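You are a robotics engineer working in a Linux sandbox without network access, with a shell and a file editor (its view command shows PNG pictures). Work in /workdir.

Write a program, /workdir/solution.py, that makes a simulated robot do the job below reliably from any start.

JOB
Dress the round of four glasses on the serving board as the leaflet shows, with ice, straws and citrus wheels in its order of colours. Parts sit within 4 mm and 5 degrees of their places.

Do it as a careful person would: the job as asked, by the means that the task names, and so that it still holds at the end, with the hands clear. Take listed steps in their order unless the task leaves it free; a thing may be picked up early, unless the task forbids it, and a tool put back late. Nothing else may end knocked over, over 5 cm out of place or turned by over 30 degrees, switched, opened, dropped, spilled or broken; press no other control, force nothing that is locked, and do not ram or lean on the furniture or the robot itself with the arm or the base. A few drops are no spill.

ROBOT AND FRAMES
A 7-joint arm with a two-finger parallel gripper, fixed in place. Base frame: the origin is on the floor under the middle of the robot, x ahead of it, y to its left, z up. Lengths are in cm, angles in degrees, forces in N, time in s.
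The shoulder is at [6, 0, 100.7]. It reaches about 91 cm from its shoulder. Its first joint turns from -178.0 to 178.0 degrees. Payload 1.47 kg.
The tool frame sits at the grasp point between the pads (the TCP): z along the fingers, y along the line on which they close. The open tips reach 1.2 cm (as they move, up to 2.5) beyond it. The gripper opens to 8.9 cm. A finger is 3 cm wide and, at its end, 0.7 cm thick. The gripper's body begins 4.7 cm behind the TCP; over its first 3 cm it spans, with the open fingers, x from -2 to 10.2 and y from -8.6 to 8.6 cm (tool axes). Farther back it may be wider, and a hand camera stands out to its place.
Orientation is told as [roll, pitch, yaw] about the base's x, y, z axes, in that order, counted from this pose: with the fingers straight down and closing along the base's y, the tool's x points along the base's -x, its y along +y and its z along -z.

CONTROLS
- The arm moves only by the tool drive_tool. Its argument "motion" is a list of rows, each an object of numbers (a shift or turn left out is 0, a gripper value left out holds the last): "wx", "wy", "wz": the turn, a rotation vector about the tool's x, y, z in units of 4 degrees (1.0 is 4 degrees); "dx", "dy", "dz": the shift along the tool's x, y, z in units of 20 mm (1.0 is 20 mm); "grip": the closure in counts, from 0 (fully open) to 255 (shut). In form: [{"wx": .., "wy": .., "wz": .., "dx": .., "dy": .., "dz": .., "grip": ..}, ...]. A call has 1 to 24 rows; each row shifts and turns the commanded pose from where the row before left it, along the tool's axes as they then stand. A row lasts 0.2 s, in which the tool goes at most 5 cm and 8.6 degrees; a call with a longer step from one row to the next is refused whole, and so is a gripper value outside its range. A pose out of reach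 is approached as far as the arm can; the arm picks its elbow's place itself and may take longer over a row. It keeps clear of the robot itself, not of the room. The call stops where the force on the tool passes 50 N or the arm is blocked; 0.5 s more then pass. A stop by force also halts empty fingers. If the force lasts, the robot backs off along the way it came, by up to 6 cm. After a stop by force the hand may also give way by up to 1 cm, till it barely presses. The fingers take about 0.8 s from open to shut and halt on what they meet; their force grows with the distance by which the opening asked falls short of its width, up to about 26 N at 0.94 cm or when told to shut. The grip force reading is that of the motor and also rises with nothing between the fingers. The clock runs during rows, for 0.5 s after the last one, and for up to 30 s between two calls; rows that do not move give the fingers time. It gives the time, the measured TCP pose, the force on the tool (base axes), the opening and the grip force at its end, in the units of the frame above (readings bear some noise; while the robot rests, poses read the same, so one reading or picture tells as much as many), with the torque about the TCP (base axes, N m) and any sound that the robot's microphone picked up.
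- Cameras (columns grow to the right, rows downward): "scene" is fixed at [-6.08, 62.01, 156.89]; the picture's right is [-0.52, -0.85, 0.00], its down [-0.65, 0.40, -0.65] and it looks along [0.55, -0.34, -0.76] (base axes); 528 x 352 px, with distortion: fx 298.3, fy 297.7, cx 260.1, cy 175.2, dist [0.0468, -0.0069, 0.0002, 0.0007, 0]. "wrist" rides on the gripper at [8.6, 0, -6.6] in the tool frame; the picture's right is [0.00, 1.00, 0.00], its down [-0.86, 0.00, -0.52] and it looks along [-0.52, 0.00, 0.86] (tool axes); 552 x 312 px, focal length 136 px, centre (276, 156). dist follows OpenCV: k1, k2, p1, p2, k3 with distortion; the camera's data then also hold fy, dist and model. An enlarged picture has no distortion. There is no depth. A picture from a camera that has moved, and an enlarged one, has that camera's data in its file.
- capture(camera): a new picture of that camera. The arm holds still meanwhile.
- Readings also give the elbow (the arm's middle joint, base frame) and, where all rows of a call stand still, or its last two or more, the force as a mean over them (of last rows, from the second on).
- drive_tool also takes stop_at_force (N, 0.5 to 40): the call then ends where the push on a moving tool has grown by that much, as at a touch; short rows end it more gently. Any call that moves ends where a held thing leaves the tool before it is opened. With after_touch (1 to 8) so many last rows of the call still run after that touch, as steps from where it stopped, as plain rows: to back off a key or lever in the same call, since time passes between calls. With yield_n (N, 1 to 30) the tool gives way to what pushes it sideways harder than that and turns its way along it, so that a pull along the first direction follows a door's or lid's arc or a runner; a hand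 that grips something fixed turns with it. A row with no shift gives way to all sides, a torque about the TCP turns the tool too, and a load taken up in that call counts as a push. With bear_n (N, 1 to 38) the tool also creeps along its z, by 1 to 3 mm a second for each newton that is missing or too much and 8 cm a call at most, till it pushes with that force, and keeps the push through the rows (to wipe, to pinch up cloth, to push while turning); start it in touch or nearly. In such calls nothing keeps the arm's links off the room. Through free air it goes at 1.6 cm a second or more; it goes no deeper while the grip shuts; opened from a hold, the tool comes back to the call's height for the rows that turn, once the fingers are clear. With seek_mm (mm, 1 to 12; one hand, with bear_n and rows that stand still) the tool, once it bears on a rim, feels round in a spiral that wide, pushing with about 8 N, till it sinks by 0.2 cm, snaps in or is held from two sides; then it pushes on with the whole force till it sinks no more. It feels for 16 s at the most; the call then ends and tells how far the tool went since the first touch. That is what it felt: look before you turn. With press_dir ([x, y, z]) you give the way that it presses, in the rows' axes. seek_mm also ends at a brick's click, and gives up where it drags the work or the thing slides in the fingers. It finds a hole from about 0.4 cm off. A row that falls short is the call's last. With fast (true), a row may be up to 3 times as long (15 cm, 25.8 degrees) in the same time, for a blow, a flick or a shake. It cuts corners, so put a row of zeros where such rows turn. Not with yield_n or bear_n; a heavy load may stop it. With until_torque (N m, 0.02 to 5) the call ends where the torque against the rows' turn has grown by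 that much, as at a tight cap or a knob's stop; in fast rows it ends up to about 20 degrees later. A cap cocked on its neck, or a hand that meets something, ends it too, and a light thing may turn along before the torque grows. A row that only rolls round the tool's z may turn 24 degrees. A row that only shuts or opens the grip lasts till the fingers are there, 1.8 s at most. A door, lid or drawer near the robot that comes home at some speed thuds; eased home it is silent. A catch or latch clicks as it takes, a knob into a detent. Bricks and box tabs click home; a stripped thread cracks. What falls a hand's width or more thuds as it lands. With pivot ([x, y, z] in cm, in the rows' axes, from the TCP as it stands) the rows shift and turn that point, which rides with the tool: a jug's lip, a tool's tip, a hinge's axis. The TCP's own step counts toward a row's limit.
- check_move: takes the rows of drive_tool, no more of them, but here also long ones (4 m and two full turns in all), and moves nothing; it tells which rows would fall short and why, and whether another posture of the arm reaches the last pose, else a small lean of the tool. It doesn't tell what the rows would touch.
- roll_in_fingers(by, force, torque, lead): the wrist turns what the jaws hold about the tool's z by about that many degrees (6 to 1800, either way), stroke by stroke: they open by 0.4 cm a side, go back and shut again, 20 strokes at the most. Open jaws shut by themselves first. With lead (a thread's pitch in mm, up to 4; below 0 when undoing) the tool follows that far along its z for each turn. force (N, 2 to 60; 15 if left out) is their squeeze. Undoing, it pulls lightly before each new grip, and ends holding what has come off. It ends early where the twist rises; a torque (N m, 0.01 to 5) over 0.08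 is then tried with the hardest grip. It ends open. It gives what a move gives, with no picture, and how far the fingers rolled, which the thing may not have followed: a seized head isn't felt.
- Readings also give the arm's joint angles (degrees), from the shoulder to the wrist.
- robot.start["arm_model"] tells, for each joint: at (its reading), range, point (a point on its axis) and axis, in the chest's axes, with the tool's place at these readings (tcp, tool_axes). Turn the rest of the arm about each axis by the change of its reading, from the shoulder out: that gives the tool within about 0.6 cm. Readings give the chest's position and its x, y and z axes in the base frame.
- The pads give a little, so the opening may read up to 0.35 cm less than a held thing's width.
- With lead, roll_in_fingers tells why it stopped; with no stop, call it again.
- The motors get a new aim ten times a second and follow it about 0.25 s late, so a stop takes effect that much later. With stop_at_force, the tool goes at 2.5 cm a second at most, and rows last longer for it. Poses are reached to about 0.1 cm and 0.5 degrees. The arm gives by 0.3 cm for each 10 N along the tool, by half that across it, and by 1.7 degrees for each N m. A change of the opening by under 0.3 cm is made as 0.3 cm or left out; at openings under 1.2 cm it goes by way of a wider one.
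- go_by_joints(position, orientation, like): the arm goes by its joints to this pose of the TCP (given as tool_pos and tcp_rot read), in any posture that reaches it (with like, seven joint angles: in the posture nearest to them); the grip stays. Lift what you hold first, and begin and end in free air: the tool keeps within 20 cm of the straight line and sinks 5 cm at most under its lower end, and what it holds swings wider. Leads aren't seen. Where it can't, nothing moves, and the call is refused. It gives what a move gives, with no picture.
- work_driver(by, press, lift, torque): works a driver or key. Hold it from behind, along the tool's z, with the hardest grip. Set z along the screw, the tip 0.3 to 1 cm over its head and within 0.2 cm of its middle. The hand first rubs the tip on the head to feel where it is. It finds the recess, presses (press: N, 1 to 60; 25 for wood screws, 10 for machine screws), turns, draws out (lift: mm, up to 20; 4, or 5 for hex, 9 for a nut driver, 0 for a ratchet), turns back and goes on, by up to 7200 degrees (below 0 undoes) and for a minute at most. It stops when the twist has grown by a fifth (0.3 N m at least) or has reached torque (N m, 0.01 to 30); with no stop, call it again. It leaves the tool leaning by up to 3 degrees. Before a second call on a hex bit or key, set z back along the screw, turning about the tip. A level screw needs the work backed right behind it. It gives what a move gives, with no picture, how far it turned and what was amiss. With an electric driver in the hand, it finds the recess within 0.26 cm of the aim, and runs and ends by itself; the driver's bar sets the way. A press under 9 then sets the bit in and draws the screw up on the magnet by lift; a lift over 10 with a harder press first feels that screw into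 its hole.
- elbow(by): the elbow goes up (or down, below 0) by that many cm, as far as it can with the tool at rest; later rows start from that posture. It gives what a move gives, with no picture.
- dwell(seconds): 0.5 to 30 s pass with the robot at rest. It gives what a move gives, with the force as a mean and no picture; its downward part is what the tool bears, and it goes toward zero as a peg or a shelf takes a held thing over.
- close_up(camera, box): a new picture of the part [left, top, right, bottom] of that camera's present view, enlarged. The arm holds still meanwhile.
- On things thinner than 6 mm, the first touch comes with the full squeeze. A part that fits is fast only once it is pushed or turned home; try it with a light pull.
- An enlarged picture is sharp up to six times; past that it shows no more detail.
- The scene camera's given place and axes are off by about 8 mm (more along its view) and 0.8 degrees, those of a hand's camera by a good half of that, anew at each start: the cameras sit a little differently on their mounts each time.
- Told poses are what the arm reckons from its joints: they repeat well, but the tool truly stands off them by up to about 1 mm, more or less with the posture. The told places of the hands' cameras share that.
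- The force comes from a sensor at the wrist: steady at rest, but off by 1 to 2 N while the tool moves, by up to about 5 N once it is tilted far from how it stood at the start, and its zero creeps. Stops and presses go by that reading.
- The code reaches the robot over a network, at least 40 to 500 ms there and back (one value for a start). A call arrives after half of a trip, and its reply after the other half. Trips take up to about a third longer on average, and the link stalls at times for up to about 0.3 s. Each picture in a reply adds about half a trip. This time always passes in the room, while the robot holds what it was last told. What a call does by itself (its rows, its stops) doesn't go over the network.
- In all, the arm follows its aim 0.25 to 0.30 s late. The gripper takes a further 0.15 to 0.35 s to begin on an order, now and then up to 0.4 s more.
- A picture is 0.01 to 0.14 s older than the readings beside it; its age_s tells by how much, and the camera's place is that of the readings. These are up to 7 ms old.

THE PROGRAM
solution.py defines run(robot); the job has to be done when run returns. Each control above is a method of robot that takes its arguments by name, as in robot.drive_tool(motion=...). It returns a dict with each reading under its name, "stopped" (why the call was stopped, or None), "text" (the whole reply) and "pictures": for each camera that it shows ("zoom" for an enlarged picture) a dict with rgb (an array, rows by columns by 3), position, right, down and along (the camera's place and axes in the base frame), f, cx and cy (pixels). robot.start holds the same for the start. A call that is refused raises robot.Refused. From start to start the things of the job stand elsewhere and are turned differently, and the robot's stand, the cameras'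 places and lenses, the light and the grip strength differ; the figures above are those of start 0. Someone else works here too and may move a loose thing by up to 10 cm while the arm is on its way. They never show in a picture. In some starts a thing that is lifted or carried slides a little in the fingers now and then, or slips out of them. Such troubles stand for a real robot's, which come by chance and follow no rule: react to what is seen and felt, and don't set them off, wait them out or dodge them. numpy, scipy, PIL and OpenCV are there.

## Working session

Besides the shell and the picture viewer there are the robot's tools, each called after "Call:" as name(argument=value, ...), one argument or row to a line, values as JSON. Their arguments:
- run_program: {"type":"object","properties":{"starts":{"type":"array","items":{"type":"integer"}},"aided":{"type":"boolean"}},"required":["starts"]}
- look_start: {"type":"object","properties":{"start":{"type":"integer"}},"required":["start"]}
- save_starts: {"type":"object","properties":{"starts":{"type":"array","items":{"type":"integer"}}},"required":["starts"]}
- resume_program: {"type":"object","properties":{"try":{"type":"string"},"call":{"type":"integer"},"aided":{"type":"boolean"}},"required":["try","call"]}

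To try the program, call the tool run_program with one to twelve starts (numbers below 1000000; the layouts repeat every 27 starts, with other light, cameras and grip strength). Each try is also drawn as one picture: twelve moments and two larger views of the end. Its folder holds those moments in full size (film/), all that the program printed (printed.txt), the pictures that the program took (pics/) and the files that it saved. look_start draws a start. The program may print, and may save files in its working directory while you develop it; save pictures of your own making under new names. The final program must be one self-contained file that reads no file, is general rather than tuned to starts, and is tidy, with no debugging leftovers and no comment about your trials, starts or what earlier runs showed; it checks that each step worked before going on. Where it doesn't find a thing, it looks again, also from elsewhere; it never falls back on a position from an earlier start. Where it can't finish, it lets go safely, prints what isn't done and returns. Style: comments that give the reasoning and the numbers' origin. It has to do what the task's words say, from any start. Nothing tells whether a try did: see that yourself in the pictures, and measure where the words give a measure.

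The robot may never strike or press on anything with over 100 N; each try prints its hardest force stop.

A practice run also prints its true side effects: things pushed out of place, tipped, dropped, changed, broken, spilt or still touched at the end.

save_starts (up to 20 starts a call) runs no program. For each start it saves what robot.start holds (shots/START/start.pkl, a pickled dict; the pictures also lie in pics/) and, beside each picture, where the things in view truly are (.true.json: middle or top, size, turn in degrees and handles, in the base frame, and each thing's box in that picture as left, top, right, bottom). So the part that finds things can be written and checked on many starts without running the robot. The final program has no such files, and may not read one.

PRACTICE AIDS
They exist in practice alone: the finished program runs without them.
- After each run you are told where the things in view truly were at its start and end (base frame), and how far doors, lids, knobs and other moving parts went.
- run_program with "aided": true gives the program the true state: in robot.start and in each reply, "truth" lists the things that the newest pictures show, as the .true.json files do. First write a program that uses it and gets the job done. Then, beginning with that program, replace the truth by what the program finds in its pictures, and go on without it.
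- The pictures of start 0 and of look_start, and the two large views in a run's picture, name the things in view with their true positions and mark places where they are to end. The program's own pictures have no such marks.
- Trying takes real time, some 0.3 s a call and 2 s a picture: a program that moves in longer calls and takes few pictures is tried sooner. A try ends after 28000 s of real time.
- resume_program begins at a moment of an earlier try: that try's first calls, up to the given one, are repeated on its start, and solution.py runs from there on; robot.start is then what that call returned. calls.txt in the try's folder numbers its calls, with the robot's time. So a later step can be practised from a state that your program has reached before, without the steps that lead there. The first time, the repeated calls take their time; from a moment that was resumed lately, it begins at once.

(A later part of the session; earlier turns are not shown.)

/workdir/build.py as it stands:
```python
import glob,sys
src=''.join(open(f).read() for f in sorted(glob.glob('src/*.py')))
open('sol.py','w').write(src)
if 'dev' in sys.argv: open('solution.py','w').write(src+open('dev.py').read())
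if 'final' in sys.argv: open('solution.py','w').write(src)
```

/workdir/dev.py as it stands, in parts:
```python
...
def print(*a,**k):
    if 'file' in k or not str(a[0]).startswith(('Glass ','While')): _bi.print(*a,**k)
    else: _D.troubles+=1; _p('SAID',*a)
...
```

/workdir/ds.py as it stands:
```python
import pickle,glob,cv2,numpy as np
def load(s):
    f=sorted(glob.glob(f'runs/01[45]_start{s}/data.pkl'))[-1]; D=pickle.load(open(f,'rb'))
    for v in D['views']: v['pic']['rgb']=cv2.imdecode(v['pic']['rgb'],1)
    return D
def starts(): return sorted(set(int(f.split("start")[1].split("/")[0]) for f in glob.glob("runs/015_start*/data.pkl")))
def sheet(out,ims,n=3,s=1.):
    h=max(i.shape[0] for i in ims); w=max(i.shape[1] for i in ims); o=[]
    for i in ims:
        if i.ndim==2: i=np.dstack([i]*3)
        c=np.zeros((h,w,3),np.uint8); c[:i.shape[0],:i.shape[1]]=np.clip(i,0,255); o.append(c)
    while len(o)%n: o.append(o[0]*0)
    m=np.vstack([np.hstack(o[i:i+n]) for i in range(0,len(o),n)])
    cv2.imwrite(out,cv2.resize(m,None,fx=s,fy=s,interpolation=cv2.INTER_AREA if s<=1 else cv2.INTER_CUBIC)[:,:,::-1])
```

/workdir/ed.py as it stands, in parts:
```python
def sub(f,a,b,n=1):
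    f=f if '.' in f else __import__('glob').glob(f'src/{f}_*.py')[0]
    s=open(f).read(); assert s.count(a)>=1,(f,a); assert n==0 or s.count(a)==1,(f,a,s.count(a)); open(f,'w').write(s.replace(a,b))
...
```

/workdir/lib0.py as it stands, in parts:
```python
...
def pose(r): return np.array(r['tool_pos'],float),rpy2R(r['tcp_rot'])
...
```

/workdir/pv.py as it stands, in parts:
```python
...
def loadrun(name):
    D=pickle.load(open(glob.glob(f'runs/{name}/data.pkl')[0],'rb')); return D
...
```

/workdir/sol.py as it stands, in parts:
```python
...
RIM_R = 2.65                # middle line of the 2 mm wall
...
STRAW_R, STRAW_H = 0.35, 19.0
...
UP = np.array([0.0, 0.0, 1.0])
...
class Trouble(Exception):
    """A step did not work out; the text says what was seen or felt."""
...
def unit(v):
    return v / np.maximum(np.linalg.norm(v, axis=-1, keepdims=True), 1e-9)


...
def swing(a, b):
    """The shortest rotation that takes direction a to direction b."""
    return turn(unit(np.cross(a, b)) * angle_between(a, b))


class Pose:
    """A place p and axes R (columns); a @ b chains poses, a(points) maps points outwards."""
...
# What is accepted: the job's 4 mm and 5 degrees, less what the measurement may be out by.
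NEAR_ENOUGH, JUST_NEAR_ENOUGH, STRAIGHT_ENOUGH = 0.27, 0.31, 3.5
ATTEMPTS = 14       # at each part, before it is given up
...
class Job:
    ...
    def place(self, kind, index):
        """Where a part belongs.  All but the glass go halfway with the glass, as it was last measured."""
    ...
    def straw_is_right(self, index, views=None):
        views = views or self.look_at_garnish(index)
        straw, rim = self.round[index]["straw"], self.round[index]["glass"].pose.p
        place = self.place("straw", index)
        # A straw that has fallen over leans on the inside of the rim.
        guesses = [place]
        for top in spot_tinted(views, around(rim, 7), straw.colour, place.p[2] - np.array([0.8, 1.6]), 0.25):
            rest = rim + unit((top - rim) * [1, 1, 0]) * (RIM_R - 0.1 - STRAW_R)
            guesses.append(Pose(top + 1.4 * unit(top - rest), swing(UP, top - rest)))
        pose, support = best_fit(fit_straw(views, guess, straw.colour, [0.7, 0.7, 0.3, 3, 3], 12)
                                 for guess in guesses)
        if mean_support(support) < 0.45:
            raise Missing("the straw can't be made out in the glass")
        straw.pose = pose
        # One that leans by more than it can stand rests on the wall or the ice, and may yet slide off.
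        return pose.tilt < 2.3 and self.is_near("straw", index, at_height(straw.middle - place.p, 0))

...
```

```bash
cd /workdir && grep -h "fit straw straw_is_right" runs/02[6-9]*/log.txt runs/03*/log.txt | awk '{n=split($NF,a,"/"); if (a[2]>2 || a[1]>2.3) print}' | cut -c1-170 | sed 's/fit straw straw_is_right//' | tail -70; grep -h "fit straw straw_is_right" runs/02[6-9]*/log.txt runs/03*/log.txt | wc -l
```

```text
[434 p127 677s]     [109, 110] sup 0.92 0.88 mv -2.14 -0.39 -0.18 rot 8.5 -3.0 -135.5 err 0.10 0.09 -0.22 tilt 7.0/7
[475 p137 740s]     [115, 116] sup 0.84 0.98 mv 1.82 -0.32 -0.02 rot -6.2 3.6 -135.8 err 0.02 0.20 -0.08 tilt 5.6/6
[393 p105 604s]     [105, 106] sup 0.00 0.00 mv 0.00 0.00 0.00 rot 0.0 0.0 0.0 err 10.49 18.05 8.87 tilt 0.0/95
[399 p107 612s]     [107, 108] sup 0.00 0.00 mv 0.00 0.00 0.00 rot 0.0 0.0 0.0 err 10.54 18.02 8.87 tilt 0.0/95
[318 p90 583s]     [90, 91] sup 0.76 0.88 mv -1.24 -3.92 -0.10 rot -1.2 -3.7 46.3 err 0.11 -0.13 -0.12 tilt 3.8/176
[345 p96 631s]     [96, 97] sup 0.98 0.96 mv 0.13 -0.11 -0.02 rot 0.2 -0.2 0.0 err 0.13 -0.14 -0.06 tilt 0.3/180
[349 p98 635s]     [98, 99] sup 0.98 0.94 mv 0.13 -0.12 -0.01 rot 0.2 -0.2 -0.0 err 0.07 -0.16 -0.05 tilt 0.3/180
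[297 p92 417s]     [92, 93] sup 0.84 0.66 mv 1.14 -3.91 -0.06 rot 1.2 3.5 38.5 err -0.08 -0.02 -0.30 tilt 3.6/176
[326 p98 460s]     [98, 99] sup 0.92 0.94 mv 0.09 -0.37 -0.12 rot -0.1 -0.1 0.0 err -0.04 0.00 -0.38 tilt 0.1/180
[372 p104 525s]     [104, 105] sup 0.96 0.94 mv -0.18 -0.71 -0.14 rot 1.8 -0.3 0.0 err -0.11 0.01 -0.39 tilt 1.8/178
[400 p110 566s]     [110, 111] sup 0.90 0.94 mv 0.04 -0.04 -0.15 rot 0.1 -0.1 0.0 err 0.05 -0.05 -0.41 tilt 0.1/180
[404 p112 569s]     [112, 113] sup 0.92 0.94 mv 0.07 -0.06 -0.17 rot 0.1 0.1 0.0 err 0.01 -0.01 -0.43 tilt 0.2/180
[398 p141 655s]     [141, 142] sup 0.84 0.72 mv 1.23 -3.83 -0.15 rot 1.2 3.8 44.7 err 0.10 -0.12 -0.19 tilt 3.9/176
[438 p147 722s]     [147, 148] sup 0.96 0.96 mv -0.04 -0.02 -0.05 rot -0.1 -0.1 0.0 err 0.09 -0.13 -0.11 tilt 0.1/180
[442 p149 726s]     [149, 150] sup 0.94 0.92 mv -0.03 -0.11 0.03 rot 0.2 -0.1 0.0 err 0.13 -0.07 -0.03 tilt 0.2/180
[292 p92 466s]     [92, 93] sup 0.63 0.84 mv 1.62 -3.64 -0.14 rot 0.6 5.7 39.3 err -0.06 -0.18 -0.15 tilt 5.6/174
[325 p98 520s]     [98, 99] sup 0.67 0.76 mv 0.01 -0.36 0.04 rot -0.1 -0.2 -0.0 err -0.09 -0.13 -0.02 tilt 0.2/180
[355 p104 569s]     [104, 105] sup 0.88 0.92 mv 1.95 -0.58 -0.06 rot 1.6 5.5 -0.0 err -0.04 -0.21 -0.08 tilt 5.7/174
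[384 p110 616s]     [110, 111] sup 0.76 0.92 mv 0.01 -0.36 -0.03 rot 0.3 0.0 -0.0 err 0.01 -0.12 -0.09 tilt 0.3/180
[414 p116 666s]     [116, 117] sup 0.78 0.92 mv 0.05 0.35 -0.00 rot -2.7 0.9 39.3 err -0.01 -0.18 -0.05 tilt 2.8/177
[457 p122 734s]     [122, 123] sup 0.92 0.96 mv -2.39 -0.82 -0.16 rot -0.7 -7.1 39.4 err -0.00 -0.07 -0.14 tilt 7.0/173
[369 p104 592s]     [104, 105] sup 0.73 0.74 mv 2.20 -0.58 -0.28 rot 1.1 6.8 0.0 err 0.09 0.00 -0.31 tilt 6.9/7
[369 p104 552s]     [104, 105] sup 0.82 0.82 mv 1.60 -0.46 -0.67 rot 3.0 3.9 45.2 err -0.02 -0.01 -0.67 tilt 4.8/5
[632 p167 1056s]     [167, 168] sup 0.84 0.96 mv 2.07 -0.42 -0.07 rot 5.2 4.6 89.8 err 0.10 -0.01 -0.13 tilt 6.2/6
[636 p169 1063s]     [169, 170] sup 0.94 0.94 mv 2.07 -0.43 0.01 rot 5.2 4.9 89.8 err 0.06 0.05 -0.04 tilt 6.4/6
[448 p116 609s]     [116, 117] sup 0.92 0.92 mv 1.57 -0.42 -0.72 rot 4.1 2.8 84.3 err -0.02 0.08 -0.75 tilt 4.5/5
[538 p145 873s]     [145, 146] sup 0.88 0.84 mv 1.98 -0.52 -0.21 rot 5.5 3.1 99.6 err -0.09 -0.09 -0.23 tilt 5.5/6
[550 p151 886s]     [151, 152] sup 0.96 0.77 mv 1.88 -0.33 -0.04 rot 4.8 4.1 99.5 err 0.15 -0.13 -0.06 tilt 5.5/6
[554 p153 890s]     [153, 154] sup 0.84 0.80 mv 2.01 -0.54 -0.14 rot 5.9 3.2 99.5 err -0.05 -0.07 -0.16 tilt 5.9/6
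[592 p161 950s]     [161, 162] sup 0.84 1.00 mv 1.88 -0.35 -0.00 rot 5.0 4.0 99.5 err 0.10 -0.11 -0.03 tilt 5.7/6
[367 p102 612s]     [102, 103] sup 0.92 0.96 mv 2.03 -0.73 -0.16 rot 4.2 4.6 44.5 err 0.07 -0.03 -0.18 tilt 6.0/6
[627 p163 1032s]     [163, 164] sup 0.90 1.00 mv -2.27 -0.85 -0.11 rot -0.1 -7.2 44.7 err 0.08 -0.03 -0.11 tilt 7.0/7
[639 p169 1048s]     [169, 170] sup 1.00 0.80 mv -2.28 -0.81 -0.16 rot -0.3 -7.1 44.9 err 0.10 -0.01 -0.16 tilt 6.9/7
[442 p120 709s]     [120, 121] sup 0.96 0.94 mv -0.02 -0.79 -0.14 rot 2.2 0.5 0.0 err -0.10 -0.02 0.04 tilt 2.3/3
[510 p131 926s]     [131, 132] sup 0.96 0.98 mv -0.96 0.16 -0.02 rot -2.6 -2.9 46.2 err 0.14 -0.13 -0.10 tilt 3.8/4
[701 p180 1247s]     [180, 181] sup 0.70 0.94 mv 2.55 -0.45 -0.14 rot 4.1 9.0 45.8 err 0.18 -0.18 -0.01 tilt 9.7/10
[705 p182 1252s]     [182, 183] sup 0.43 0.73 mv 2.52 -0.42 -0.18 rot 3.3 9.8 45.8 err -0.01 -0.16 -0.03 tilt 10.0/10
[653 p158 957s]     [158, 159] sup 0.90 0.90 mv -0.26 0.59 -0.15 rot -3.9 -1.5 -0.0 err 0.07 -0.05 -0.20 tilt 4.1/4
[683 p164 1002s]     [164, 165] sup 0.90 0.88 mv -0.00 0.56 -0.16 rot -3.6 -0.1 -0.0 err 0.04 -0.02 -0.21 tilt 3.7/4
[715 p170 1048s]     [170, 171] sup 0.86 0.98 mv -0.09 0.61 -0.16 rot -2.8 -3.9 -94.6 err 0.10 -0.03 -0.20 tilt 4.3/4
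[778 p182 1142s]     [182, 183] sup 0.83 0.98 mv 0.04 0.61 -0.12 rot -4.0 0.3 -0.0 err 0.07 -0.05 -0.17 tilt 4.1/4
[810 p188 1190s]     [188, 189] sup 0.86 0.86 mv 0.05 0.60 -0.20 rot -4.2 0.1 -0.0 err 0.12 0.00 -0.25 tilt 4.2/4
[617 p163 1018s]     [163, 164] sup 0.94 0.76 mv 2.37 -0.50 -0.18 rot 3.5 8.2 44.4 err 0.10 -0.03 -0.03 tilt 8.7/9
[621 p165 1022s]     [165, 166] sup 0.82 0.62 mv 2.37 -0.51 -0.16 rot 2.7 8.1 44.4 err 0.00 -0.12 -0.02 tilt 8.4/9
[635 p163 1055s]     [163, 164] sup 0.67 0.55 mv 1.77 -0.36 -0.62 rot 1.9 5.5 39.2 err -0.04 -0.16 -0.62 tilt 5.7/6
[647 p169 1068s]     [169, 170] sup 0.94 0.58 mv 1.81 -0.32 -0.26 rot 1.9 5.5 39.2 err -0.06 -0.17 -0.26 tilt 5.7/6
[616 p161 1068s]     [161, 162] sup 0.98 0.94 mv -2.11 -0.77 -0.17 rot -0.3 -6.6 46.6 err -0.05 0.06 -0.19 tilt 6.4/7
[620 p163 1074s]     [163, 164] sup 0.80 0.98 mv -1.99 -0.62 -0.03 rot -0.4 -6.0 46.6 err -0.04 0.01 -0.06 tilt 5.9/6
[632 p169 1092s]     [169, 170] sup 0.98 0.94 mv -2.13 -0.76 -0.19 rot -0.2 -6.7 46.6 err -0.05 0.04 -0.21 tilt 6.5/7
[695 p183 1196s]     [183, 184] sup 0.94 0.98 mv -1.99 -0.60 -0.09 rot -0.4 -6.1 46.6 err -0.04 -0.00 -0.11 tilt 5.9/6
[428 p116 675s]     [116, 117] sup 0.78 0.98 mv -2.15 -0.63 -0.07 rot -0.6 -6.9 45.0 err 0.04 0.15 -0.02 tilt 6.7/7
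[485 p124 748s]     [124, 125] sup 0.85 0.96 mv 2.05 -0.42 0.04 rot -6.6 4.5 -135.8 err 0.07 0.20 0.02 tilt 6.2/7
[567 p153 883s]     [153, 154] sup 0.90 0.80 mv 1.78 -0.25 -0.04 rot 2.5 5.9 42.8 err 0.06 0.04 -0.06 tilt 6.3/6
[571 p155 886s]     [155, 156] sup 0.86 0.92 mv 1.78 -0.25 -0.07 rot 2.3 5.8 42.8 err 0.04 0.01 -0.09 tilt 6.1/6
[789 p220 1201s]     [220, 221] sup 0.94 0.96 mv -2.03 -0.61 -0.17 rot -0.6 -6.5 47.6 err -0.02 -0.08 -0.21 tilt 6.3/6
[806 p228 1219s]     [228, 229] sup 1.00 0.92 mv -2.04 -0.59 -0.21 rot -0.8 -6.5 47.7 err -0.02 -0.07 -0.25 tilt 6.4/6
[579 p155 802s]     [155, 156] sup 0.86 0.71 mv 1.95 -0.42 -0.72 rot 2.6 5.9 39.2 err 0.17 -0.03 -0.82 tilt 6.3/7
[591 p161 813s]     [161, 162] sup 0.82 0.98 mv 2.10 -0.36 -0.11 rot 2.4 6.4 39.1 err 0.17 -0.13 -0.20 tilt 6.7/7
[585 p144 955s]     [144, 145] sup 0.94 0.96 mv 0.33 -0.96 -0.04 rot 3.5 -0.7 47.8 err 0.03 -0.03 -0.12 tilt 3.5/3
[722 p180 1155s]     [180, 181] sup 1.00 0.98 mv -2.05 -0.70 -0.06 rot -0.6 -6.6 47.7 err -0.09 0.00 -0.10 tilt 6.4/6
[734 p186 1166s]     [186, 187] sup 0.96 0.50 mv -2.00 -0.68 -0.08 rot 2.7 -1.3 47.7 err 0.26 0.89 -0.16 tilt 2.9/6
[762 p192 1209s]     [192, 193] sup 0.32 0.29 mv 1.14 -4.25 0.08 rot -0.8 -5.0 47.7 err -3.91 -2.50 0.12 tilt 4.9/10
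[768 p194 1218s]     [194, 195] sup 1.00 0.98 mv -2.77 -1.52 -0.12 rot 1.0 -9.8 47.8 err -0.02 0.08 0.01 tilt 9.6/10
[800 p200 1268s]     [200, 201] sup 0.82 0.26 mv -0.12 -1.37 -0.70 rot 12.0 2.6 47.7 err 1.08 0.89 -0.59 tilt 12.0/4
[836 p203 1321s]     [203, 204] sup 0.98 0.96 mv -2.97 -1.01 -0.20 rot -3.9 -10.7 47.8 err -0.03 -0.01 -0.02 tilt 11.0/11
[479 p126 735s]     [126, 127] sup 0.96 0.92 mv 1.60 -0.27 0.10 rot 2.0 4.3 46.9 err -0.04 -0.02 0.03 tilt 4.6/5
[700 p178 1170s]     [178, 179] sup 0.98 0.82 mv 1.57 -0.27 0.01 rot 3.5 3.8 84.3 err -0.03 0.03 -0.01 tilt 4.7/5
[704 p180 1175s]     [180, 181] sup 0.65 0.98 mv 1.56 -0.28 -0.04 rot 3.0 3.5 84.3 err -0.00 -0.05 -0.07 tilt 4.2/5
[355 p100 494s]     [100, 101] sup 0.88 0.94 mv 1.92 -0.60 -0.15 rot 3.7 4.2 42.8 err 0.04 -0.03 -0.19 tilt 5.4/6
[470 p122 702s]     [122, 123] sup 0.96 0.94 mv 1.44 -0.25 -0.14 rot 2.3 3.3 47.7 err -0.03 0.05 -0.11 tilt 3.9/4
817
```

```bash
cd /workdir && grep -n "def mean_support" -A22 src/b_see.py; grep -h "fit wheel wheel_is_right" runs/03*/log.txt | awk '{s+=$NF*$NF; n++; if ($NF>0.9||$NF<-0.9) print} END {print n, sqrt(s/n)}' | cut -c1-170
```

```text
305:def mean_support(support):
306-    return 0.0 if np.isnan(support).all() else float(np.nanmean(support))
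307-
308-
309-def best_fit(fits):
310-    """Of several pairs (pose, support), the one with the most support."""
311-    return max(fits, key=lambda fit: mean_support(fit[1]))
312-
313-
314-# ---------------------------------------------------------------------------------------------
315-# The board, and the camera's calibration on it
316-# ---------------------------------------------------------------------------------------------
317-def spot_board(views, area, z):
318-    """Score and rough pose of the board's top: four dark discs in a row."""
319-    cell = 0.35
320-    grid = area.grid(cell, z)
321-    points, outs, is_side = board_edges()
322-    score, yaw = match_outline(edge_field(views, grid, "light"), cell, points[~is_side],
323-                               outs[~is_side], np.arange(0, 180, 3.0))
324-    row, col, value = peaks(score, 1, 1)[0]
325-    return value, upright(grid[row, col], area.frame.yaw + yaw[row, col])
326-
327-
[482 p129 790s]    fit wheel wheel_is_right [129, 130] sup 0.75 0.75 mv -0.10 0.10 0.04 rot 1.1 0.0 0.6 err 0.01 -0.14 -0.03 tilt 1.1/0 yaw -1.1
[538 p145 873s]    fit wheel wheel_is_right [145, 146] sup 0.78 0.72 mv -0.10 0.11 -0.05 rot 1.4 0.0 0.4 err 0.01 -0.12 -0.12 tilt 1.4/0 yaw -1.3
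[818 p226 1332s]    fit wheel wheel_is_right [226, 227] sup 0.58 0.40 mv -0.21 -0.66 -0.02 rot 0.1 -0.0 -12.7 err 0.24 -0.16 -0.10 tilt 0.1/0 yaw 4.7
[830 p232 1347s]    fit wheel wheel_is_right [232, 233] sup 0.20 0.36 mv 0.05 -0.57 0.16 rot 1.2 -0.0 -7.5 err 0.12 -0.51 0.09 tilt 1.2/0 yaw 9.9
[836 p234 1356s]    fit wheel wheel_is_right [234, 235] sup 0.44 0.62 mv -0.19 -0.64 -0.01 rot 4.1 -0.0 -14.4 err 0.24 -0.19 -0.08 tilt 4.1/0 yaw 2.9
[845 p237 1372s]    fit wheel wheel_is_right [237, 238] sup 0.32 0.28 mv 0.34 -0.20 0.22 rot -0.8 0.1 -14.8 err -1.94 -0.18 0.15 tilt 0.8/0 yaw 44.6
326 2.5744
```

```bash
cd /workdir && python - <<'E'
from ed import *
sub('j','0.27, 0.31, 3.5','0.27, 0.31, 3.8')
sub('j','''        # A straw that has fallen over leans on the inside of the rim.
''','''        # A straw that has fallen over still has its foot in its place, or leans on the inside of the rim.
''')
sub('j','''            rest = rim + unit((top - rim) * [1, 1, 0]) * (RIM_R - 0.1 - STRAW_R)
            guesses.append(Pose(top + 1.4 * unit(top - rest), swing(UP, top - rest)))
''','''            for rest in place(-UP * STRAW_H), rim + unit((top - rim) * [1, 1, 0]) * (RIM_R - 0.1 - STRAW_R):
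                guesses.append(Pose(top + 1.4 * unit(top - rest), swing(UP, top - rest)))
''')
sub('j','''        straw.pose = pose
        # One that leans by more''','''        # Gripped askew, it would lever the ice out of place; so the pictures have to agree on a lean.
        if pose.tilt > 2.3 and np.nan_to_num(support).min() < 0.6 - 0.05 * self.arm.attempt:
            raise Trouble("the pictures don't agree on how the straw leans")
        straw.pose = pose
        # One that leans by more''')
E
python build.py dev && grep -n "attempt" src/g_arm.py src/h_find.py
```

```text
src/g_arm.py:70:        self.attempt = 0                # each further attempt at a step looks from other places
src/g_arm.py:294:        out = self.outward(point) + 40 * np.sin(2.4 * self.attempt)
src/h_find.py:100:        for attempt in range(3):
src/h_find.py:104:            views = [arm.look(side([0, -BOARD[1] / 2, -1]), 7, side([6 * attempt - 6, -20, 36]))
```

Call:
run_program(
  starts=[1026,1030,1008,1038,1040,1014,1043,1045,1061,1012],
  aided=true,
)

```text
start 1026: the program ran to its end; ended at 1061 s after 688 calls; force stops 0; side effects: none; picture: runs/039_start1026/film.png
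truly, at the start (base frame, cm): serving board middle [47.2, 31.5, 75.1], turned -46.0 degrees; collins glass middle [12.3, 45.2, 81.1], turned -6.0 degrees; long ice block middle [15.9, 52.8, 79.0], turned 130.0 degrees; cocktail straw middle [72.7, 6.3, 84.3], turned 130.0 degrees; lime wheel middle [71.2, 14.3, 78.4], turned -50.0 degrees; collins glass middle [41.9, 67.3, 80.7], turned -169.0 degrees; long ice block middle [52.8, 8.1, 78.4], turned -148.0 degrees; cocktail straw middle [63.5, -1.4, 84.3], turned 130.0 degrees; orange wheel middle [60.5, 5.2, 78.4], turned -50.0 degrees; collins glass middle [52.7, 47.3, 80.7], turned 20.0 degrees; long ice block middle [27.3, 27.0, 78.4], turned -151.0 degrees; cocktail straw middle [77.3, 10.2, 84.3], turned 130.0 degrees; collins glass middle [29.2, 53.9, 81.3], turned 107.0 degrees; long ice block middle [60.8, 29.9, 78.4], turned 140.0 degrees; cocktail straw middle [68.1, 2.4, 84.3], turned 130.0 degrees; lemon wheel middle [65.9, 9.7, 78.4], turned -50.0 degrees
truly, at the end (base frame, cm): serving board middle [47.2, 31.5, 75.1], turned -46.0 degrees; collins glass middle [38.3, 40.7, 81.9], turned -66.0 degrees; long ice block middle [50.0, 28.3, 80.8], turned 43.0 degrees; cocktail straw middle [39.9, 42.0, 85.9], turned 172.0 degrees; lime wheel middle [40.1, 38.9, 88.1], turned 133.0 degrees; collins glass middle [56.1, 22.3, 81.9], turned 85.0 degrees; long ice block middle [44.3, 34.4, 80.8], turned -136.0 degrees; cocktail straw middle [45.8, 35.7, 85.9], turned -172.0 degrees; orange wheel middle [46.1, 32.7, 88.1], turned 135.0 degrees; collins glass middle [50.2, 28.4, 81.9], turned -101.0 degrees; long ice block middle [38.3, 40.6, 80.8], turned 134.0 degrees; cocktail straw middle [51.6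, 29.8, 85.9], turned 172.0 degrees; collins glass middle [44.3, 34.5, 81.9], turned 45.0 degrees; long ice block middle [56.1, 22.2, 80.8], turned 42.0 degrees; cocktail straw middle [57.5, 23.6, 85.9], turned 163.0 degrees; lemon wheel middle [57.8, 20.5, 88.1], turned 133.0 degrees
The round is dressed.
calls 688 troubles 0 clock 1060 real 1141

start 1030: the program ran to its end; ended at 1096 s after 709 calls; force stops 0; side effects: none; picture: runs/039_start1030/film.png
truly, at the start (base frame, cm): serving board middle [43.2, 40.8, 75.1], turned -42.0 degrees; collins glass middle [12.2, 41.3, 80.7], turned 58.0 degrees; long ice block middle [51.6, 45.3, 78.4], turned 140.0 degrees; cocktail straw middle [65.7, 15.3, 84.3], turned 134.0 degrees; lime wheel middle [63.6, 23.1, 78.4], turned -46.0 degrees; collins glass middle [8.2, 54.2, 81.3], turned -152.0 degrees; long ice block middle [58.9, 38.2, 78.4], turned -120.0 degrees; cocktail straw middle [57.1, 6.9, 84.3], turned 134.0 degrees; orange wheel middle [53.6, 13.3, 78.4], turned -46.0 degrees; collins glass middle [20.6, 55.1, 81.3], turned -91.0 degrees; long ice block middle [42.1, 57.4, 78.4], turned -136.0 degrees; cocktail straw middle [69.9, 19.5, 84.3], turned 134.0 degrees; collins glass middle [35.5, 65.8, 81.1], turned -6.0 degrees; long ice block middle [35.0, 19.5, 78.4], turned 6.0 degrees; cocktail straw middle [61.4, 11.1, 84.3], turned 134.0 degrees; lemon wheel middle [58.6, 18.2, 78.4], turned -46.0 degrees
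truly, at the end (base frame, cm): serving board middle [43.2, 40.8, 75.1], turned -42.0 degrees; collins glass middle [33.7, 49.3, 81.9], turned -133.0 degrees; long ice block middle [39.9, 43.5, 80.8], turned 48.0 degrees; cocktail straw middle [35.1, 50.7, 85.9], turned 160.0 degrees; lime wheel middle [35.6, 47.5, 88.1], turned 138.0 degrees; collins glass middle [39.9, 43.6, 81.9], turned 33.0 degrees; long ice block middle [46.4, 37.8, 80.8], turned -131.0 degrees; cocktail straw middle [41.3, 45.0, 85.9], turned 178.0 degrees; orange wheel middle [41.8, 41.8, 88.1], turned 138.0 degrees; collins glass middle [46.4, 37.9, 81.9], turned 108.0 degrees; long ice block middle [52.7, 32.1, 80.8], turned 138.0 degrees; cocktail straw middle [47.8, 39.3, 85.9], turned 165.0 degrees; collins glass middle [52.7, 32.2, 81.9], turned -111.0 degrees; long ice block middle [33.6, 49.3, 80.8], turned -42.0 degrees; cocktail straw middle [54.0, 33.7, 85.9], turned -169.0 degrees; lemon wheel middle [54.6, 30.5, 88.1], turned 138.0 degrees
The round is dressed.
calls 709 troubles 2 clock 1095 real 1173

start 1008: the program ran to its end; ended at 1045 s after 723 calls; force stops 0; side effects: none; picture: runs/039_start1008/film.png
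truly, at the start (base frame, cm): serving board middle [38.2, 40.8, 75.1], turned 136.0 degrees; collins glass middle [35.7, 63.9, 80.7], turned 110.0 degrees; long ice block middle [40.0, 15.7, 78.4], turned -167.0 degrees; cocktail straw middle [62.6, 15.8, 84.3], turned 131.0 degrees; lime wheel middle [61.1, 23.7, 78.4], turned -49.0 degrees; collins glass middle [11.3, 54.5, 81.3], turned -129.0 degrees; long ice block middle [1.6, 50.3, 79.0], turned -40.0 degrees; cocktail straw middle [53.5, 8.0, 84.3], turned 131.0 degrees; orange wheel middle [50.5, 14.6, 78.4], turned -49.0 degrees; collins glass middle [8.9, 46.0, 81.3], turned -38.0 degrees; long ice block middle [24.4, 19.8, 78.4], turned 67.0 degrees; cocktail straw middle [67.2, 19.7, 84.3], turned 131.0 degrees; collins glass middle [19.9, 61.7, 81.3], turned -33.0 degrees; long ice block middle [27.3, 38.8, 78.4], turned 19.0 degrees; cocktail straw middle [58.1, 11.9, 84.3], turned 131.0 degrees; lemon wheel middle [55.8, 19.1, 78.4], turned -49.0 degrees
truly, at the end (base frame, cm): serving board middle [38.2, 40.8, 75.1], turned 136.0 degrees; collins glass middle [28.9, 49.5, 81.9], turned 170.0 degrees; long ice block middle [41.1, 37.8, 80.8], turned -45.0 degrees; cocktail straw middle [46.0, 30.6, 85.9], turned 166.0 degrees; lime wheel middle [45.4, 33.6, 88.1], turned -45.0 degrees; collins glass middle [41.2, 37.9, 81.9], turned -128.0 degrees; long ice block middle [28.9, 49.6, 80.8], turned -44.0 degrees; cocktail straw middle [40.0, 36.5, 85.9], turned 154.0 degrees; orange wheel middle [39.3, 39.7, 88.1], turned -44.0 degrees; collins glass middle [47.3, 31.9, 81.9], turned 67.0 degrees; long ice block middle [47.3, 31.8, 80.8], turned 135.0 degrees; cocktail straw middle [33.7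, 42.4, 85.9], turned 160.0 degrees; collins glass middle [35.1, 43.7, 81.9], turned -18.0 degrees; long ice block middle [35.0, 43.7, 80.8], turned 136.0 degrees; cocktail straw middle [27.4, 48.3, 85.9], turned 162.0 degrees; lemon wheel middle [27.1, 51.4, 88.1], turned -45.0 degrees
The round is dressed.
calls 723 troubles 0 clock 1045 real 1114

start 1038: the program ran to its end; ended at 1002 s after 591 calls; force stops 0; side effects: none; picture: runs/039_start1038/film.png
truly, at the start (base frame, cm): serving board middle [53.7, 1.3, 75.1], turned -100.0 degrees; collins glass middle [39.5, 25.9, 81.3], turned 9.0 degrees; long ice block middle [27.9, 5.5, 78.4], turned 139.0 degrees; cocktail straw middle [48.6, -31.0, 84.3], turned 98.0 degrees; lime wheel middle [51.6, -23.5, 78.4], turned -82.0 degrees; collins glass middle [33.9, 41.1, 81.3], turned -103.0 degrees; long ice block middle [37.6, -15.3, 78.4], turned -5.0 degrees; cocktail straw middle [36.7, -32.6, 84.3], turned 98.0 degrees; orange wheel middle [37.7, -25.4, 78.4], turned -82.0 degrees; collins glass middle [58.1, 40.0, 81.1], turned -123.0 degrees; long ice block middle [29.2, -3.8, 78.4], turned -1.0 degrees; cocktail straw middle [54.5, -30.2, 84.3], turned 98.0 degrees; collins glass middle [67.1, 32.9, 80.7], turned 116.0 degrees; long ice block middle [28.2, -35.6, 78.4], turned -97.0 degrees; cocktail straw middle [42.6, -31.8, 84.3], turned 98.0 degrees; lemon wheel middle [44.7, -24.5, 78.4], turned -82.0 degrees
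truly, at the end (base frame, cm): serving board middle [53.7, 1.3, 75.1], turned -100.0 degrees; collins glass middle [51.7, -11.3, 81.9], turned -61.0 degrees; long ice block middle [55.7, 13.8, 80.8], turned 170.0 degrees; cocktail straw middle [57.6, 13.6, 85.9], turned 128.0 degrees; lime wheel middle [55.5, 11.3, 88.1], turned 81.0 degrees; collins glass middle [55.9, 13.8, 81.9], turned 172.0 degrees; long ice block middle [52.9, -2.9, 80.8], turned -100.0 degrees; cocktail straw middle [56.4, 5.2, 85.9], turned 135.0 degrees; orange wheel middle [53.9, 3.0, 88.1], turned -100.0 degrees; collins glass middle [54.4, 5.5, 81.9], turned 121.0 degrees; long ice block middle [54.3, 5.5, 80.8], turned -99.0 degrees; cocktail straw middle [54.8, -3.1, 85.9], turned 116.0 degrees; collins glass middle [52.9, -2.8, 81.9], turned -23.0 degrees; long ice block middle [51.5, -11.3, 80.8], turned -97.0 degrees; cocktail straw middle [53.5, -11.8, 85.9], turned 128.0 degrees; lemon wheel middle [51.3, -13.9, 88.1], turned 80.0 degrees
The round is dressed.
calls 591 troubles 1 clock 1001 real 1070

start 1040: the program ran to its end; ended at 1003 s after 608 calls; force stops 0; side effects: none; picture: runs/039_start1040/film.png
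truly, at the start (base frame, cm): serving board middle [50.0, -7.5, 75.1], turned -90.0 degrees; collins glass middle [39.9, 18.3, 81.3], turned 86.0 degrees; long ice block middle [41.6, -22.8, 78.4], turned 29.0 degrees; cocktail straw middle [59.9, -42.6, 84.3], turned 87.0 degrees; lime wheel middle [64.3, -35.8, 78.4], turned -93.0 degrees; collins glass middle [32.5, 31.3, 81.3], turned -37.0 degrees; long ice block middle [61.9, -6.9, 78.4], turned -158.0 degrees; cocktail straw middle [48.0, -42.0, 84.3], turned 87.0 degrees; orange wheel middle [50.3, -35.1, 78.4], turned -93.0 degrees; collins glass middle [63.6, 8.0, 80.7], turned 142.0 degrees; long ice block middle [26.6, -20.1, 78.4], turned -47.0 degrees; cocktail straw middle [65.9, -42.9, 84.3], turned 87.0 degrees; collins glass middle [63.9, 21.5, 80.7], turned -28.0 degrees; long ice block middle [57.7, -1.1, 78.4], turned 9.0 degrees; cocktail straw middle [54.0, -42.3, 84.3], turned 87.0 degrees; lemon wheel middle [57.3, -35.5, 78.4], turned -93.0 degrees
truly, at the end (base frame, cm): serving board middle [50.0, -7.5, 75.1], turned -90.0 degrees; collins glass middle [50.0, 5.3, 81.9], turned 77.0 degrees; long ice block middle [49.8, -3.3, 80.8], turned -90.0 degrees; cocktail straw middle [52.0, 5.3, 85.9], turned 123.0 degrees; lime wheel middle [49.9, 2.6, 88.1], turned 90.0 degrees; collins glass middle [49.9, -3.3, 81.9], turned 113.0 degrees; long ice block middle [49.9, -20.3, 80.8], turned 88.0 degrees; cocktail straw middle [51.9, -3.1, 85.9], turned 131.0 degrees; orange wheel middle [49.9, -5.9, 88.1], turned 90.0 degrees; collins glass middle [49.9, -11.8, 81.9], turned -9.0 degrees; long ice block middle [49.9, 5.2, 80.8], turned -91.0 degrees; cocktail straw middle [51.9, -11.8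, 85.9], turned 120.0 degrees; collins glass middle [50.0, -20.2, 81.9], turned -177.0 degrees; long ice block middle [49.9, -11.8, 80.8], turned -89.0 degrees; cocktail straw middle [51.9, -20.3, 85.9], turned 129.0 degrees; lemon wheel middle [50.0, -22.8, 88.1], turned 90.0 degrees
The round is dressed.
calls 607 troubles 0 clock 1003 real 1072

start 1014: the program ran to its end; ended at 55 s after 47 calls; force stops 0; side effects: none; picture: runs/039_start1014/film.png
truly, at the start (base frame, cm): serving board middle [47.1, 42.6, 75.1], turned -38.0 degrees; collins glass middle [18.2, 44.9, 81.1], turned -36.0 degrees; long ice block middle [57.8, 49.3, 78.4], turned -119.0 degrees; cocktail straw middle [68.1, 19.2, 84.3], turned 138.0 degrees; lime wheel middle [65.6, 26.9, 78.4], turned -42.0 degrees; collins glass middle [9.1, 58.9, 81.3], turned 17.0 degrees; long ice block middle [23.6, 38.2, 78.4], turned -6.0 degrees; cocktail straw middle [60.1, 10.3, 84.3], turned 138.0 degrees; orange wheel middle [56.2, 16.5, 78.4], turned -42.0 degrees; collins glass middle [26.1, 60.7, 81.3], turned -61.0 degrees; long ice block middle [41.6, 17.8, 78.4], turned -49.0 degrees; cocktail straw middle [72.1, 23.7, 84.3], turned 138.0 degrees; collins glass middle [45.8, 61.2, 80.7], turned 53.0 degrees; long ice block middle [30.9, 29.5, 78.4], turned 22.0 degrees; cocktail straw middle [64.1, 14.8, 84.3], turned 138.0 degrees; lemon wheel middle [60.9, 21.7, 78.4], turned -42.0 degrees
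truly, at the end (base frame, cm): serving board middle [47.1, 42.6, 75.1], turned -38.0 degrees; collins glass middle [18.2, 44.9, 81.1], turned -36.0 degrees; long ice block middle [57.8, 49.3, 78.4], turned -119.0 degrees; cocktail straw middle [68.1, 19.2, 84.3], turned 138.0 degrees; lime wheel middle [65.6, 26.9, 78.4], turned -42.0 degrees; collins glass middle [9.1, 58.9, 81.3], turned 17.0 degrees; long ice block middle [23.6, 38.2, 78.4], turned -6.0 degrees; cocktail straw middle [60.1, 10.3, 84.3], turned 138.0 degrees; orange wheel middle [56.2, 16.5, 78.4], turned -42.0 degrees; collins glass middle [26.1, 60.7, 81.3], turned -61.0 degrees; long ice block middle [41.6, 17.8, 78.4], turned -49.0 degrees; cocktail straw middle [72.1, 23.7, 84.3], turned 138.0 degrees; collins glass middle [45.8, 61.2, 80.7], turned 53.0 degrees; long ice block middle [30.9, 29.5, 78.4], turned 22.0 degrees; cocktail straw middle [64.1, 14.8, 84.3], turned 138.0 degrees; lemon wheel middle [60.9, 21.7, 78.4], turned -42.0 degrees
Stopped: the arm fell short of its goal.
Not done: the glass of place 1.
Not done: the glass of place 2.
Not done: the glass of place 3.
Not done: the glass of place 4.
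Not done: the ice of place 1.
Not done: the ice of place 2.
Not done: the ice of place 3.
Not done: the ice of place 4.
Not done: the straw of place 1.
Not done: the straw of place 2.
Not done: the straw of place 3.
Not done: the straw of place 4.
calls 46 troubles 0 clock 55 real 58

start 1043: the program ran to its end; ended at 887 s after 601 calls; force stops 0; side effects: none; picture: runs/039_start1043/film.png
truly, at the start (base frame, cm): serving board middle [43.1, 41.4, 75.1], turned -45.0 degrees; collins glass middle [9.9, 49.6, 80.7], turned 172.0 degrees; long ice block middle [56.3, 44.5, 78.4], turned -122.0 degrees; cocktail straw middle [68.6, 17.5, 84.3], turned 151.0 degrees; lime wheel middle [64.4, 24.4, 78.4], turned -29.0 degrees; collins glass middle [25.7, 61.4, 81.3], turned -102.0 degrees; long ice block middle [44.7, 62.0, 78.4], turned 36.0 degrees; cocktail straw middle [62.7, 7.0, 84.3], turned 151.0 degrees; orange wheel middle [57.6, 12.2, 78.4], turned -29.0 degrees; collins glass middle [35.3, 76.4, 80.7], turned 178.0 degrees; long ice block middle [19.0, 38.4, 75.4], turned 166.0 degrees; cocktail straw middle [71.5, 22.7, 84.3], turned 151.0 degrees; collins glass middle [38.0, 60.0, 81.0], turned -140.0 degrees; long ice block middle [42.8, 17.6, 78.4], turned 22.0 degrees; cocktail straw middle [65.7, 12.3, 84.3], turned 151.0 degrees; lemon wheel middle [61.0, 18.3, 78.4], turned -29.0 degrees
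truly, at the end (base frame, cm): serving board middle [43.1, 41.4, 75.1], turned -45.0 degrees; collins glass middle [34.1, 50.4, 81.9], turned 112.0 degrees; long ice block middle [40.1, 44.4, 80.8], turned 135.0 degrees; cocktail straw middle [35.5, 51.6, 85.9], turned 175.0 degrees; lime wheel middle [35.9, 48.6, 88.1], turned 135.0 degrees; collins glass middle [40.2, 44.4, 81.9], turned 110.0 degrees; long ice block middle [46.2, 38.2, 80.8], turned 136.0 degrees; cocktail straw middle [41.5, 45.7, 85.9], turned -171.0 degrees; orange wheel middle [42.0, 42.6, 88.1], turned 135.0 degrees; collins glass middle [52.2, 32.5, 81.9], turned -151.0 degrees; long ice block middle [52.1, 32.4, 80.8], turned -136.0 degrees; cocktail straw middle [47.5, 39.7, 85.9], turned 176.0 degrees; collins glass middle [46.1, 38.3, 81.9], turned 84.0 degrees; long ice block middle [34.1, 50.3, 80.8], turned -45.0 degrees; cocktail straw middle [53.6, 34.0, 85.9], turned -170.0 degrees; lemon wheel middle [54.0, 30.6, 88.1], turned 136.0 degrees
The round is dressed.
calls 601 troubles 0 clock 887 real 960

start 1045: the program ran to its end; ended at 1026 s after 705 calls; force stops 0; side effects: none; picture: runs/039_start1045/film.png
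truly, at the start (base frame, cm): serving board middle [48.6, 37.1, 75.1], turned -39.0 degrees; collins glass middle [36.0, 80.9, 80.7], turned -115.0 degrees; long ice block middle [32.7, 64.4, 79.0], turned -42.0 degrees; cocktail straw middle [69.2, 12.8, 84.3], turned 142.0 degrees; lime wheel middle [66.1, 20.3, 78.4], turned -38.0 degrees; collins glass middle [24.9, 65.8, 81.3], turned 117.0 degrees; long ice block middle [62.5, 42.0, 78.4], turned -48.0 degrees; cocktail straw middle [61.9, 3.3, 84.3], turned 142.0 degrees; orange wheel middle [57.5, 9.2, 78.4], turned -38.0 degrees; collins glass middle [20.0, 40.2, 80.7], turned -62.0 degrees; long ice block middle [25.0, 51.5, 79.0], turned -113.0 degrees; cocktail straw middle [72.9, 17.6, 84.3], turned 142.0 degrees; collins glass middle [11.9, 49.2, 81.1], turned -61.0 degrees; long ice block middle [80.9, 14.5, 78.4], turned -123.0 degrees; cocktail straw middle [65.5, 8.1, 84.3], turned 142.0 degrees; lemon wheel middle [61.8, 14.7, 78.4], turned -38.0 degrees
truly, at the end (base frame, cm): serving board middle [48.6, 37.1, 75.1], turned -39.0 degrees; collins glass middle [58.5, 29.0, 81.9], turned -75.0 degrees; long ice block middle [45.4, 39.8, 80.8], turned -129.0 degrees; cocktail straw middle [39.9, 46.6, 85.9], turned -165.0 degrees; lime wheel middle [40.7, 43.6, 88.1], turned 139.0 degrees; collins glass middle [51.9, 34.5, 81.9], turned 15.0 degrees; long ice block middle [51.9, 34.4, 80.8], turned -129.0 degrees; cocktail straw middle [46.5, 41.3, 85.9], turned -165.0 degrees; orange wheel middle [47.2, 38.4, 88.1], turned 141.0 degrees; collins glass middle [38.7, 45.2, 81.9], turned 125.0 degrees; long ice block middle [38.7, 45.1, 80.8], turned 140.0 degrees; cocktail straw middle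 [53.2, 36.0, 85.9], turned -166.0 degrees; collins glass middle [45.3, 39.9, 81.9], turned -132.0 degrees; long ice block middle [58.4, 28.9, 80.8], turned 141.0 degrees; cocktail straw middle [59.8, 30.5, 85.9], turned -165.0 degrees; lemon wheel middle [60.6, 27.4, 88.1], turned 141.0 degrees
The round is dressed.
calls 705 troubles 0 clock 1026 real 1133

start 1061: the program ran to its end; ended at 827 s after 597 calls; force stops 0; side effects: none; picture: runs/039_start1061/film.png
truly, at the start (base frame, cm): serving board middle [53.7, -11.3, 75.1], turned -84.0 degrees; collins glass middle [39.2, 7.8, 81.1], turned -88.0 degrees; long ice block middle [44.0, -21.4, 78.4], turned 92.0 degrees; cocktail straw middle [41.5, -43.4, 84.3], turned 90.0 degrees; lime wheel middle [45.5, -36.4, 78.4], turned -90.0 degrees; collins glass middle [66.9, 22.6, 80.7], turned 131.0 degrees; long ice block middle [38.6, 24.6, 79.0], turned -57.0 degrees; cocktail straw middle [29.5, -43.3, 84.3], turned 90.0 degrees; orange wheel middle [31.5, -36.3, 78.4], turned -90.0 degrees; collins glass middle [28.4, 18.2, 81.0], turned -16.0 degrees; long ice block middle [30.2, 3.6, 75.4], turned -114.0 degrees; cocktail straw middle [47.5, -43.4, 84.3], turned 90.0 degrees; collins glass middle [56.5, 16.4, 81.3], turned 145.0 degrees; long ice block middle [48.8, -51.2, 78.4], turned -175.0 degrees; cocktail straw middle [35.5, -43.4, 84.3], turned 90.0 degrees; lemon wheel middle [38.5, -36.4, 78.4], turned -90.0 degrees
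truly, at the end (base frame, cm): serving board middle [53.7, -11.3, 75.1], turned -84.0 degrees; collins glass middle [53.4, -7.1, 81.9], turned -65.0 degrees; long ice block middle [53.3, -7.0, 80.8], turned 6.0 degrees; cocktail straw middle [54.5, 1.6, 85.9], turned 150.0 degrees; lime wheel middle [52.8, -1.1, 88.1], turned 97.0 degrees; collins glass middle [55.0, -24.0, 81.9], turned 61.0 degrees; long ice block middle [52.5, 1.3, 80.8], turned -173.0 degrees; cocktail straw middle [55.3, -6.9, 85.9], turned 150.0 degrees; orange wheel middle [53.7, -9.6, 88.1], turned -84.0 degrees; collins glass middle [52.5, 1.4, 81.9], turned -143.0 degrees; long ice block middle [55.0, -24.2, 80.8], turned 96.0 degrees; cocktail straw middle [56.3, -15.5, 85.9], turned 150.0 degrees; collins glass middle [54.2, -15.6, 81.9], turned 91.0 degrees; long ice block middle [54.3, -15.6, 80.8], turned 97.0 degrees; cocktail straw middle [56.9, -23.8, 85.9], turned -174.0 degrees; lemon wheel middle [55.4, -26.5, 88.1], turned 96.0 degrees
The round is dressed.
calls 596 troubles 0 clock 827 real 937

start 1012: the program ran to its end; ended at 1161 s after 767 calls; force stops 0; side effects: none; picture: runs/039_start1012/film.png
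truly, at the start (base frame, cm): serving board middle [50.9, 37.6, 75.1], turned -45.0 degrees; collins glass middle [51.1, 58.2, 80.7], turned -119.0 degrees; long ice block middle [50.6, 26.5, 78.4], turned 15.0 degrees; cocktail straw middle [68.2, 11.9, 84.3], turned 138.0 degrees; lime wheel middle [65.7, 19.6, 78.4], turned -42.0 degrees; collins glass middle [34.2, 81.0, 81.1], turned 114.0 degrees; long ice block middle [24.8, 65.6, 79.0], turned 163.0 degrees; cocktail straw middle [60.2, 3.0, 84.3], turned 138.0 degrees; orange wheel middle [56.4, 9.1, 78.4], turned -42.0 degrees; collins glass middle [25.6, 52.4, 81.3], turned -176.0 degrees; long ice block middle [44.9, 16.8, 78.4], turned -168.0 degrees; cocktail straw middle [72.2, 16.4, 84.3], turned 138.0 degrees; collins glass middle [30.0, 60.2, 81.3], turned 57.0 degrees; long ice block middle [27.6, 42.5, 78.4], turned 21.0 degrees; cocktail straw middle [64.2, 7.4, 84.3], turned 138.0 degrees; lemon wheel middle [61.0, 14.3, 78.4], turned -42.0 degrees
truly, at the end (base frame, cm): serving board middle [50.9, 37.6, 75.1], turned -45.0 degrees; collins glass middle [53.8, 34.5, 81.9], turned 153.0 degrees; long ice block middle [53.7, 34.5, 80.8], turned -45.0 degrees; cocktail straw middle [43.2, 48.0, 85.9], turned 167.0 degrees; lime wheel middle [43.8, 44.8, 88.1], turned -46.0 degrees; collins glass middle [59.9, 28.4, 81.9], turned 144.0 degrees; long ice block middle [59.8, 28.5, 80.8], turned 43.0 degrees; cocktail straw middle [49.2, 41.8, 85.9], turned -164.0 degrees; orange wheel middle [49.7, 38.8, 88.1], turned 135.0 degrees; collins glass middle [41.8, 46.6, 81.9], turned 19.0 degrees; long ice block middle [41.8, 46.6, 80.8], turned 136.0 degrees; cocktail straw middle [55.2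, 35.8, 85.9], turned 168.0 degrees; collins glass middle [47.9, 40.6, 81.9], turned -96.0 degrees; long ice block middle [47.8, 40.5, 80.8], turned -44.0 degrees; cocktail straw middle [61.3, 29.7, 85.9], turned 170.0 degrees; lemon wheel middle [61.6, 26.6, 88.1], turned 132.0 degrees
The round is dressed.
calls 767 troubles 1 clock 1161 real 1238
```

```bash
cd /workdir; python ev.py 039; cat runs/039_start1014/log.txt; python - <<'E'
from pv import *
D=loadrun('039_start1014')
for l in D['log'][-9:]:
    a=l['args']; print(l['n'],l['name'],{k:(np.round(v,0).tolist() if k!='motion' else len(v)) for k,v in a.items() if k not in('camera',)},l.get('tool_pos'),l.get('tcp_rot'),l.get('joint angles'),l.get('stopped'))
print(D['log'][-1]['text'])
E
grep -hE "SAID" runs/039*/log.txt
```

```text
039_start1008 ok  glass 0.21 0.09 0.10 0.08 | ice 0.26 0.24 0.26 0.25 yaw 1 | straw 0.06 0.11 0.10 0.28 | wheel 0.18 0.10 0.09 yaw 1
039_start1012 ok  glass 0.15 0.19 0.10 0.05 | ice 0.14 0.05 0.06 0.04 yaw 2 | straw 0.06 0.20 0.19 0.26 | wheel 0.08 0.05 0.21 yaw 3
039_start1014 BAD glass 19.67 29.21 15.02 13.92 ORDER [0, 0, 0, 0] | ice 12.21 18.25 23.03 20.34 yaw 32 | straw 19.74 26.10 18.71 22.30 ORDER [3, 3, 3, 3] | wheel 13.20 19.50 15.10 yaw 4 ORDER [3, 3, 3]
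039_start1026 ok  glass 0.07 0.07 0.08 0.09 | ice 0.11 0.15 0.03 0.13 yaw 2 | straw 0.16 0.26 0.05 0.09 | wheel 0.11 0.05 0.08 yaw 1
039_start1030 ok  glass 0.06 0.16 0.09 0.09 | ice 0.10 0.14 0.13 0.07 yaw 1 | straw 0.11 0.10 0.17 0.03 | wheel 0.11 0.20 0.03 yaw 0
039_start1038 ok  glass 0.22 0.08 0.06 0.12 | ice 0.14 0.05 0.04 0.13 yaw 3 | straw 0.25 0.07 0.15 0.23 | wheel 0.04 0.11 0.28 yaw 1
039_start1040 ok  glass 0.07 0.12 0.12 0.07 | ice 0.11 0.05 0.05 0.05 yaw 2 | straw 0.07 0.16 0.07 0.07 | wheel 0.11 0.11 0.05 yaw 0
039_start1043 ok  glass 0.05 0.12 0.15 0.11 | ice 0.10 0.21 0.10 0.10 yaw 1 | straw 0.20 0.09 0.08 0.26 | wheel 0.03 0.07 0.07 yaw 1
039_start1045 ok  glass 0.09 0.09 0.09 0.14 | ice 0.20 0.08 0.09 0.11 yaw 1 | straw 0.04 0.03 0.09 0.11 | wheel 0.11 0.29 0.08 yaw 2
039_start1061 ok  glass 0.15 0.06 0.14 0.10 | ice 0.17 0.24 0.22 0.26 yaw 1 | straw 0.19 0.11 0.28 0.08 | wheel 0.19 0.18 0.12 yaw 1
[18 p7 26s]    fit board find_board [7, 8] sup 0.75 0.98 mv 0.14 -0.29 -0.04 rot 0.0 0.0 0.6 err 0.03 -0.03 -0.04 tilt 0.0/0 yaw -0.4
[18 p7 26s] board 47.12 42.64 76.16 -38.38417497645358 mount -0.09 0.28 0.34 0.06 0.21 -0.02
[32 p14 40s] REFUSED go_by_joints it found no way there; nothing moved 126 -37 0 124 -8 89 62
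[46 p14 55s] TROUBLE in survey the arm fell short of its goal
38 drive_tool {'motion': 1} [-9.17, 43.48, 112.15] [-3.3, 18.1, -88.7] [98.8, -17.9, 9.8, 115.5, 1.0, 63.9, 16.5] None
39 drive_tool {'motion': 1} [-9.65, 41.85, 112.29] [-3.7, 17.5, -91.5] [98.6, -20.1, 11.1, 116.8, 1.2, 65.3, 20.1] None
40 drive_tool {'motion': 1} [-9.86, 40.28, 112.45] [-3.7, 15.7, -93.4] [100.7, -21.3, 10.1, 116.9, 0.7, 68.4, 23.4] None
41 drive_tool {'motion': 1} [-10.11, 38.62, 112.51] [-3.8, 14.8, -96.4] [100.4, -23.5, 11.4, 118.0, 1.2, 70.2, 27.1] None
42 drive_tool {'motion': 1} [-10.15, 37.08, 112.7] [-3.7, 13.6, -98.2] [121.8, -24.6, -4.4, 118.4, -7.0, 73.0, 36.6] None
43 drive_tool {'motion': 1} [-10.21, 35.37, 112.65] [-3.2, 12.8, -100.8] [147.5, -28.9, -21.6, 119.0, -18.1, 77.6, 50.1] None
44 drive_tool {'motion': 1} [-10.25, 33.85, 112.84] [-3.2, 11.7, -103.3] [163.6, -34.4, -30.4, 118.8, -25.3, 83.1, 60.6] None
45 drive_tool {'motion': 1} [-9.98, 32.3, 112.92] [-2.6, 10.9, -106.0] [173.6, -39.4, -34.1, 118.8, -30.2, 88.8, 69.5] None
46 drive_tool {'motion': 1} [-9.99, 32.28, 112.88] [-2.6, 10.8, -106.0] [173.5, -39.4, -34.1, 118.9, -30.1, 88.8, 69.5] None
clock: 55.2
tool_pos: [-9.99, 32.28, 112.88]
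tcp_rot: [-2.6, 10.8, -106.0]
contact_force: [0.0, 0.1, -0.3]
ft_torque: [-0.01, 0.01, -0.01]
grip_width: 8.87
grasp_force: 0.0
joint angles: [173.5, -39.4, -34.1, 118.9, -30.1, 88.8, 69.5]
elbow: [21.5, 1.18, 126.11]
out of reach, approached as far as the arm can: row 1 (row 1: the arm would meet the robot's body; short by 1.6 cm and 3.0 degrees)
joints allow a turn about the tool's z of: [0.0, -180.0]
chest position: [-0.01, 0.01, 100.71]
chest axes: [[1.0, 0.0, 0.0], [0.0, 1.0, 0.0], [0.0, 0.0, 1.0]]
[335 p92 540s] SAID Glass 3: the glass has shifted in its recess.
[222 p72 375s] SAID Glass 1: the ice slipped out of the fingers.
[290 p89 481s] SAID Glass 2: the ice slipped out of the fingers.
[85 p35 173s] SAID Glass 1: the glass slid too far in the fingers to be carried.
```

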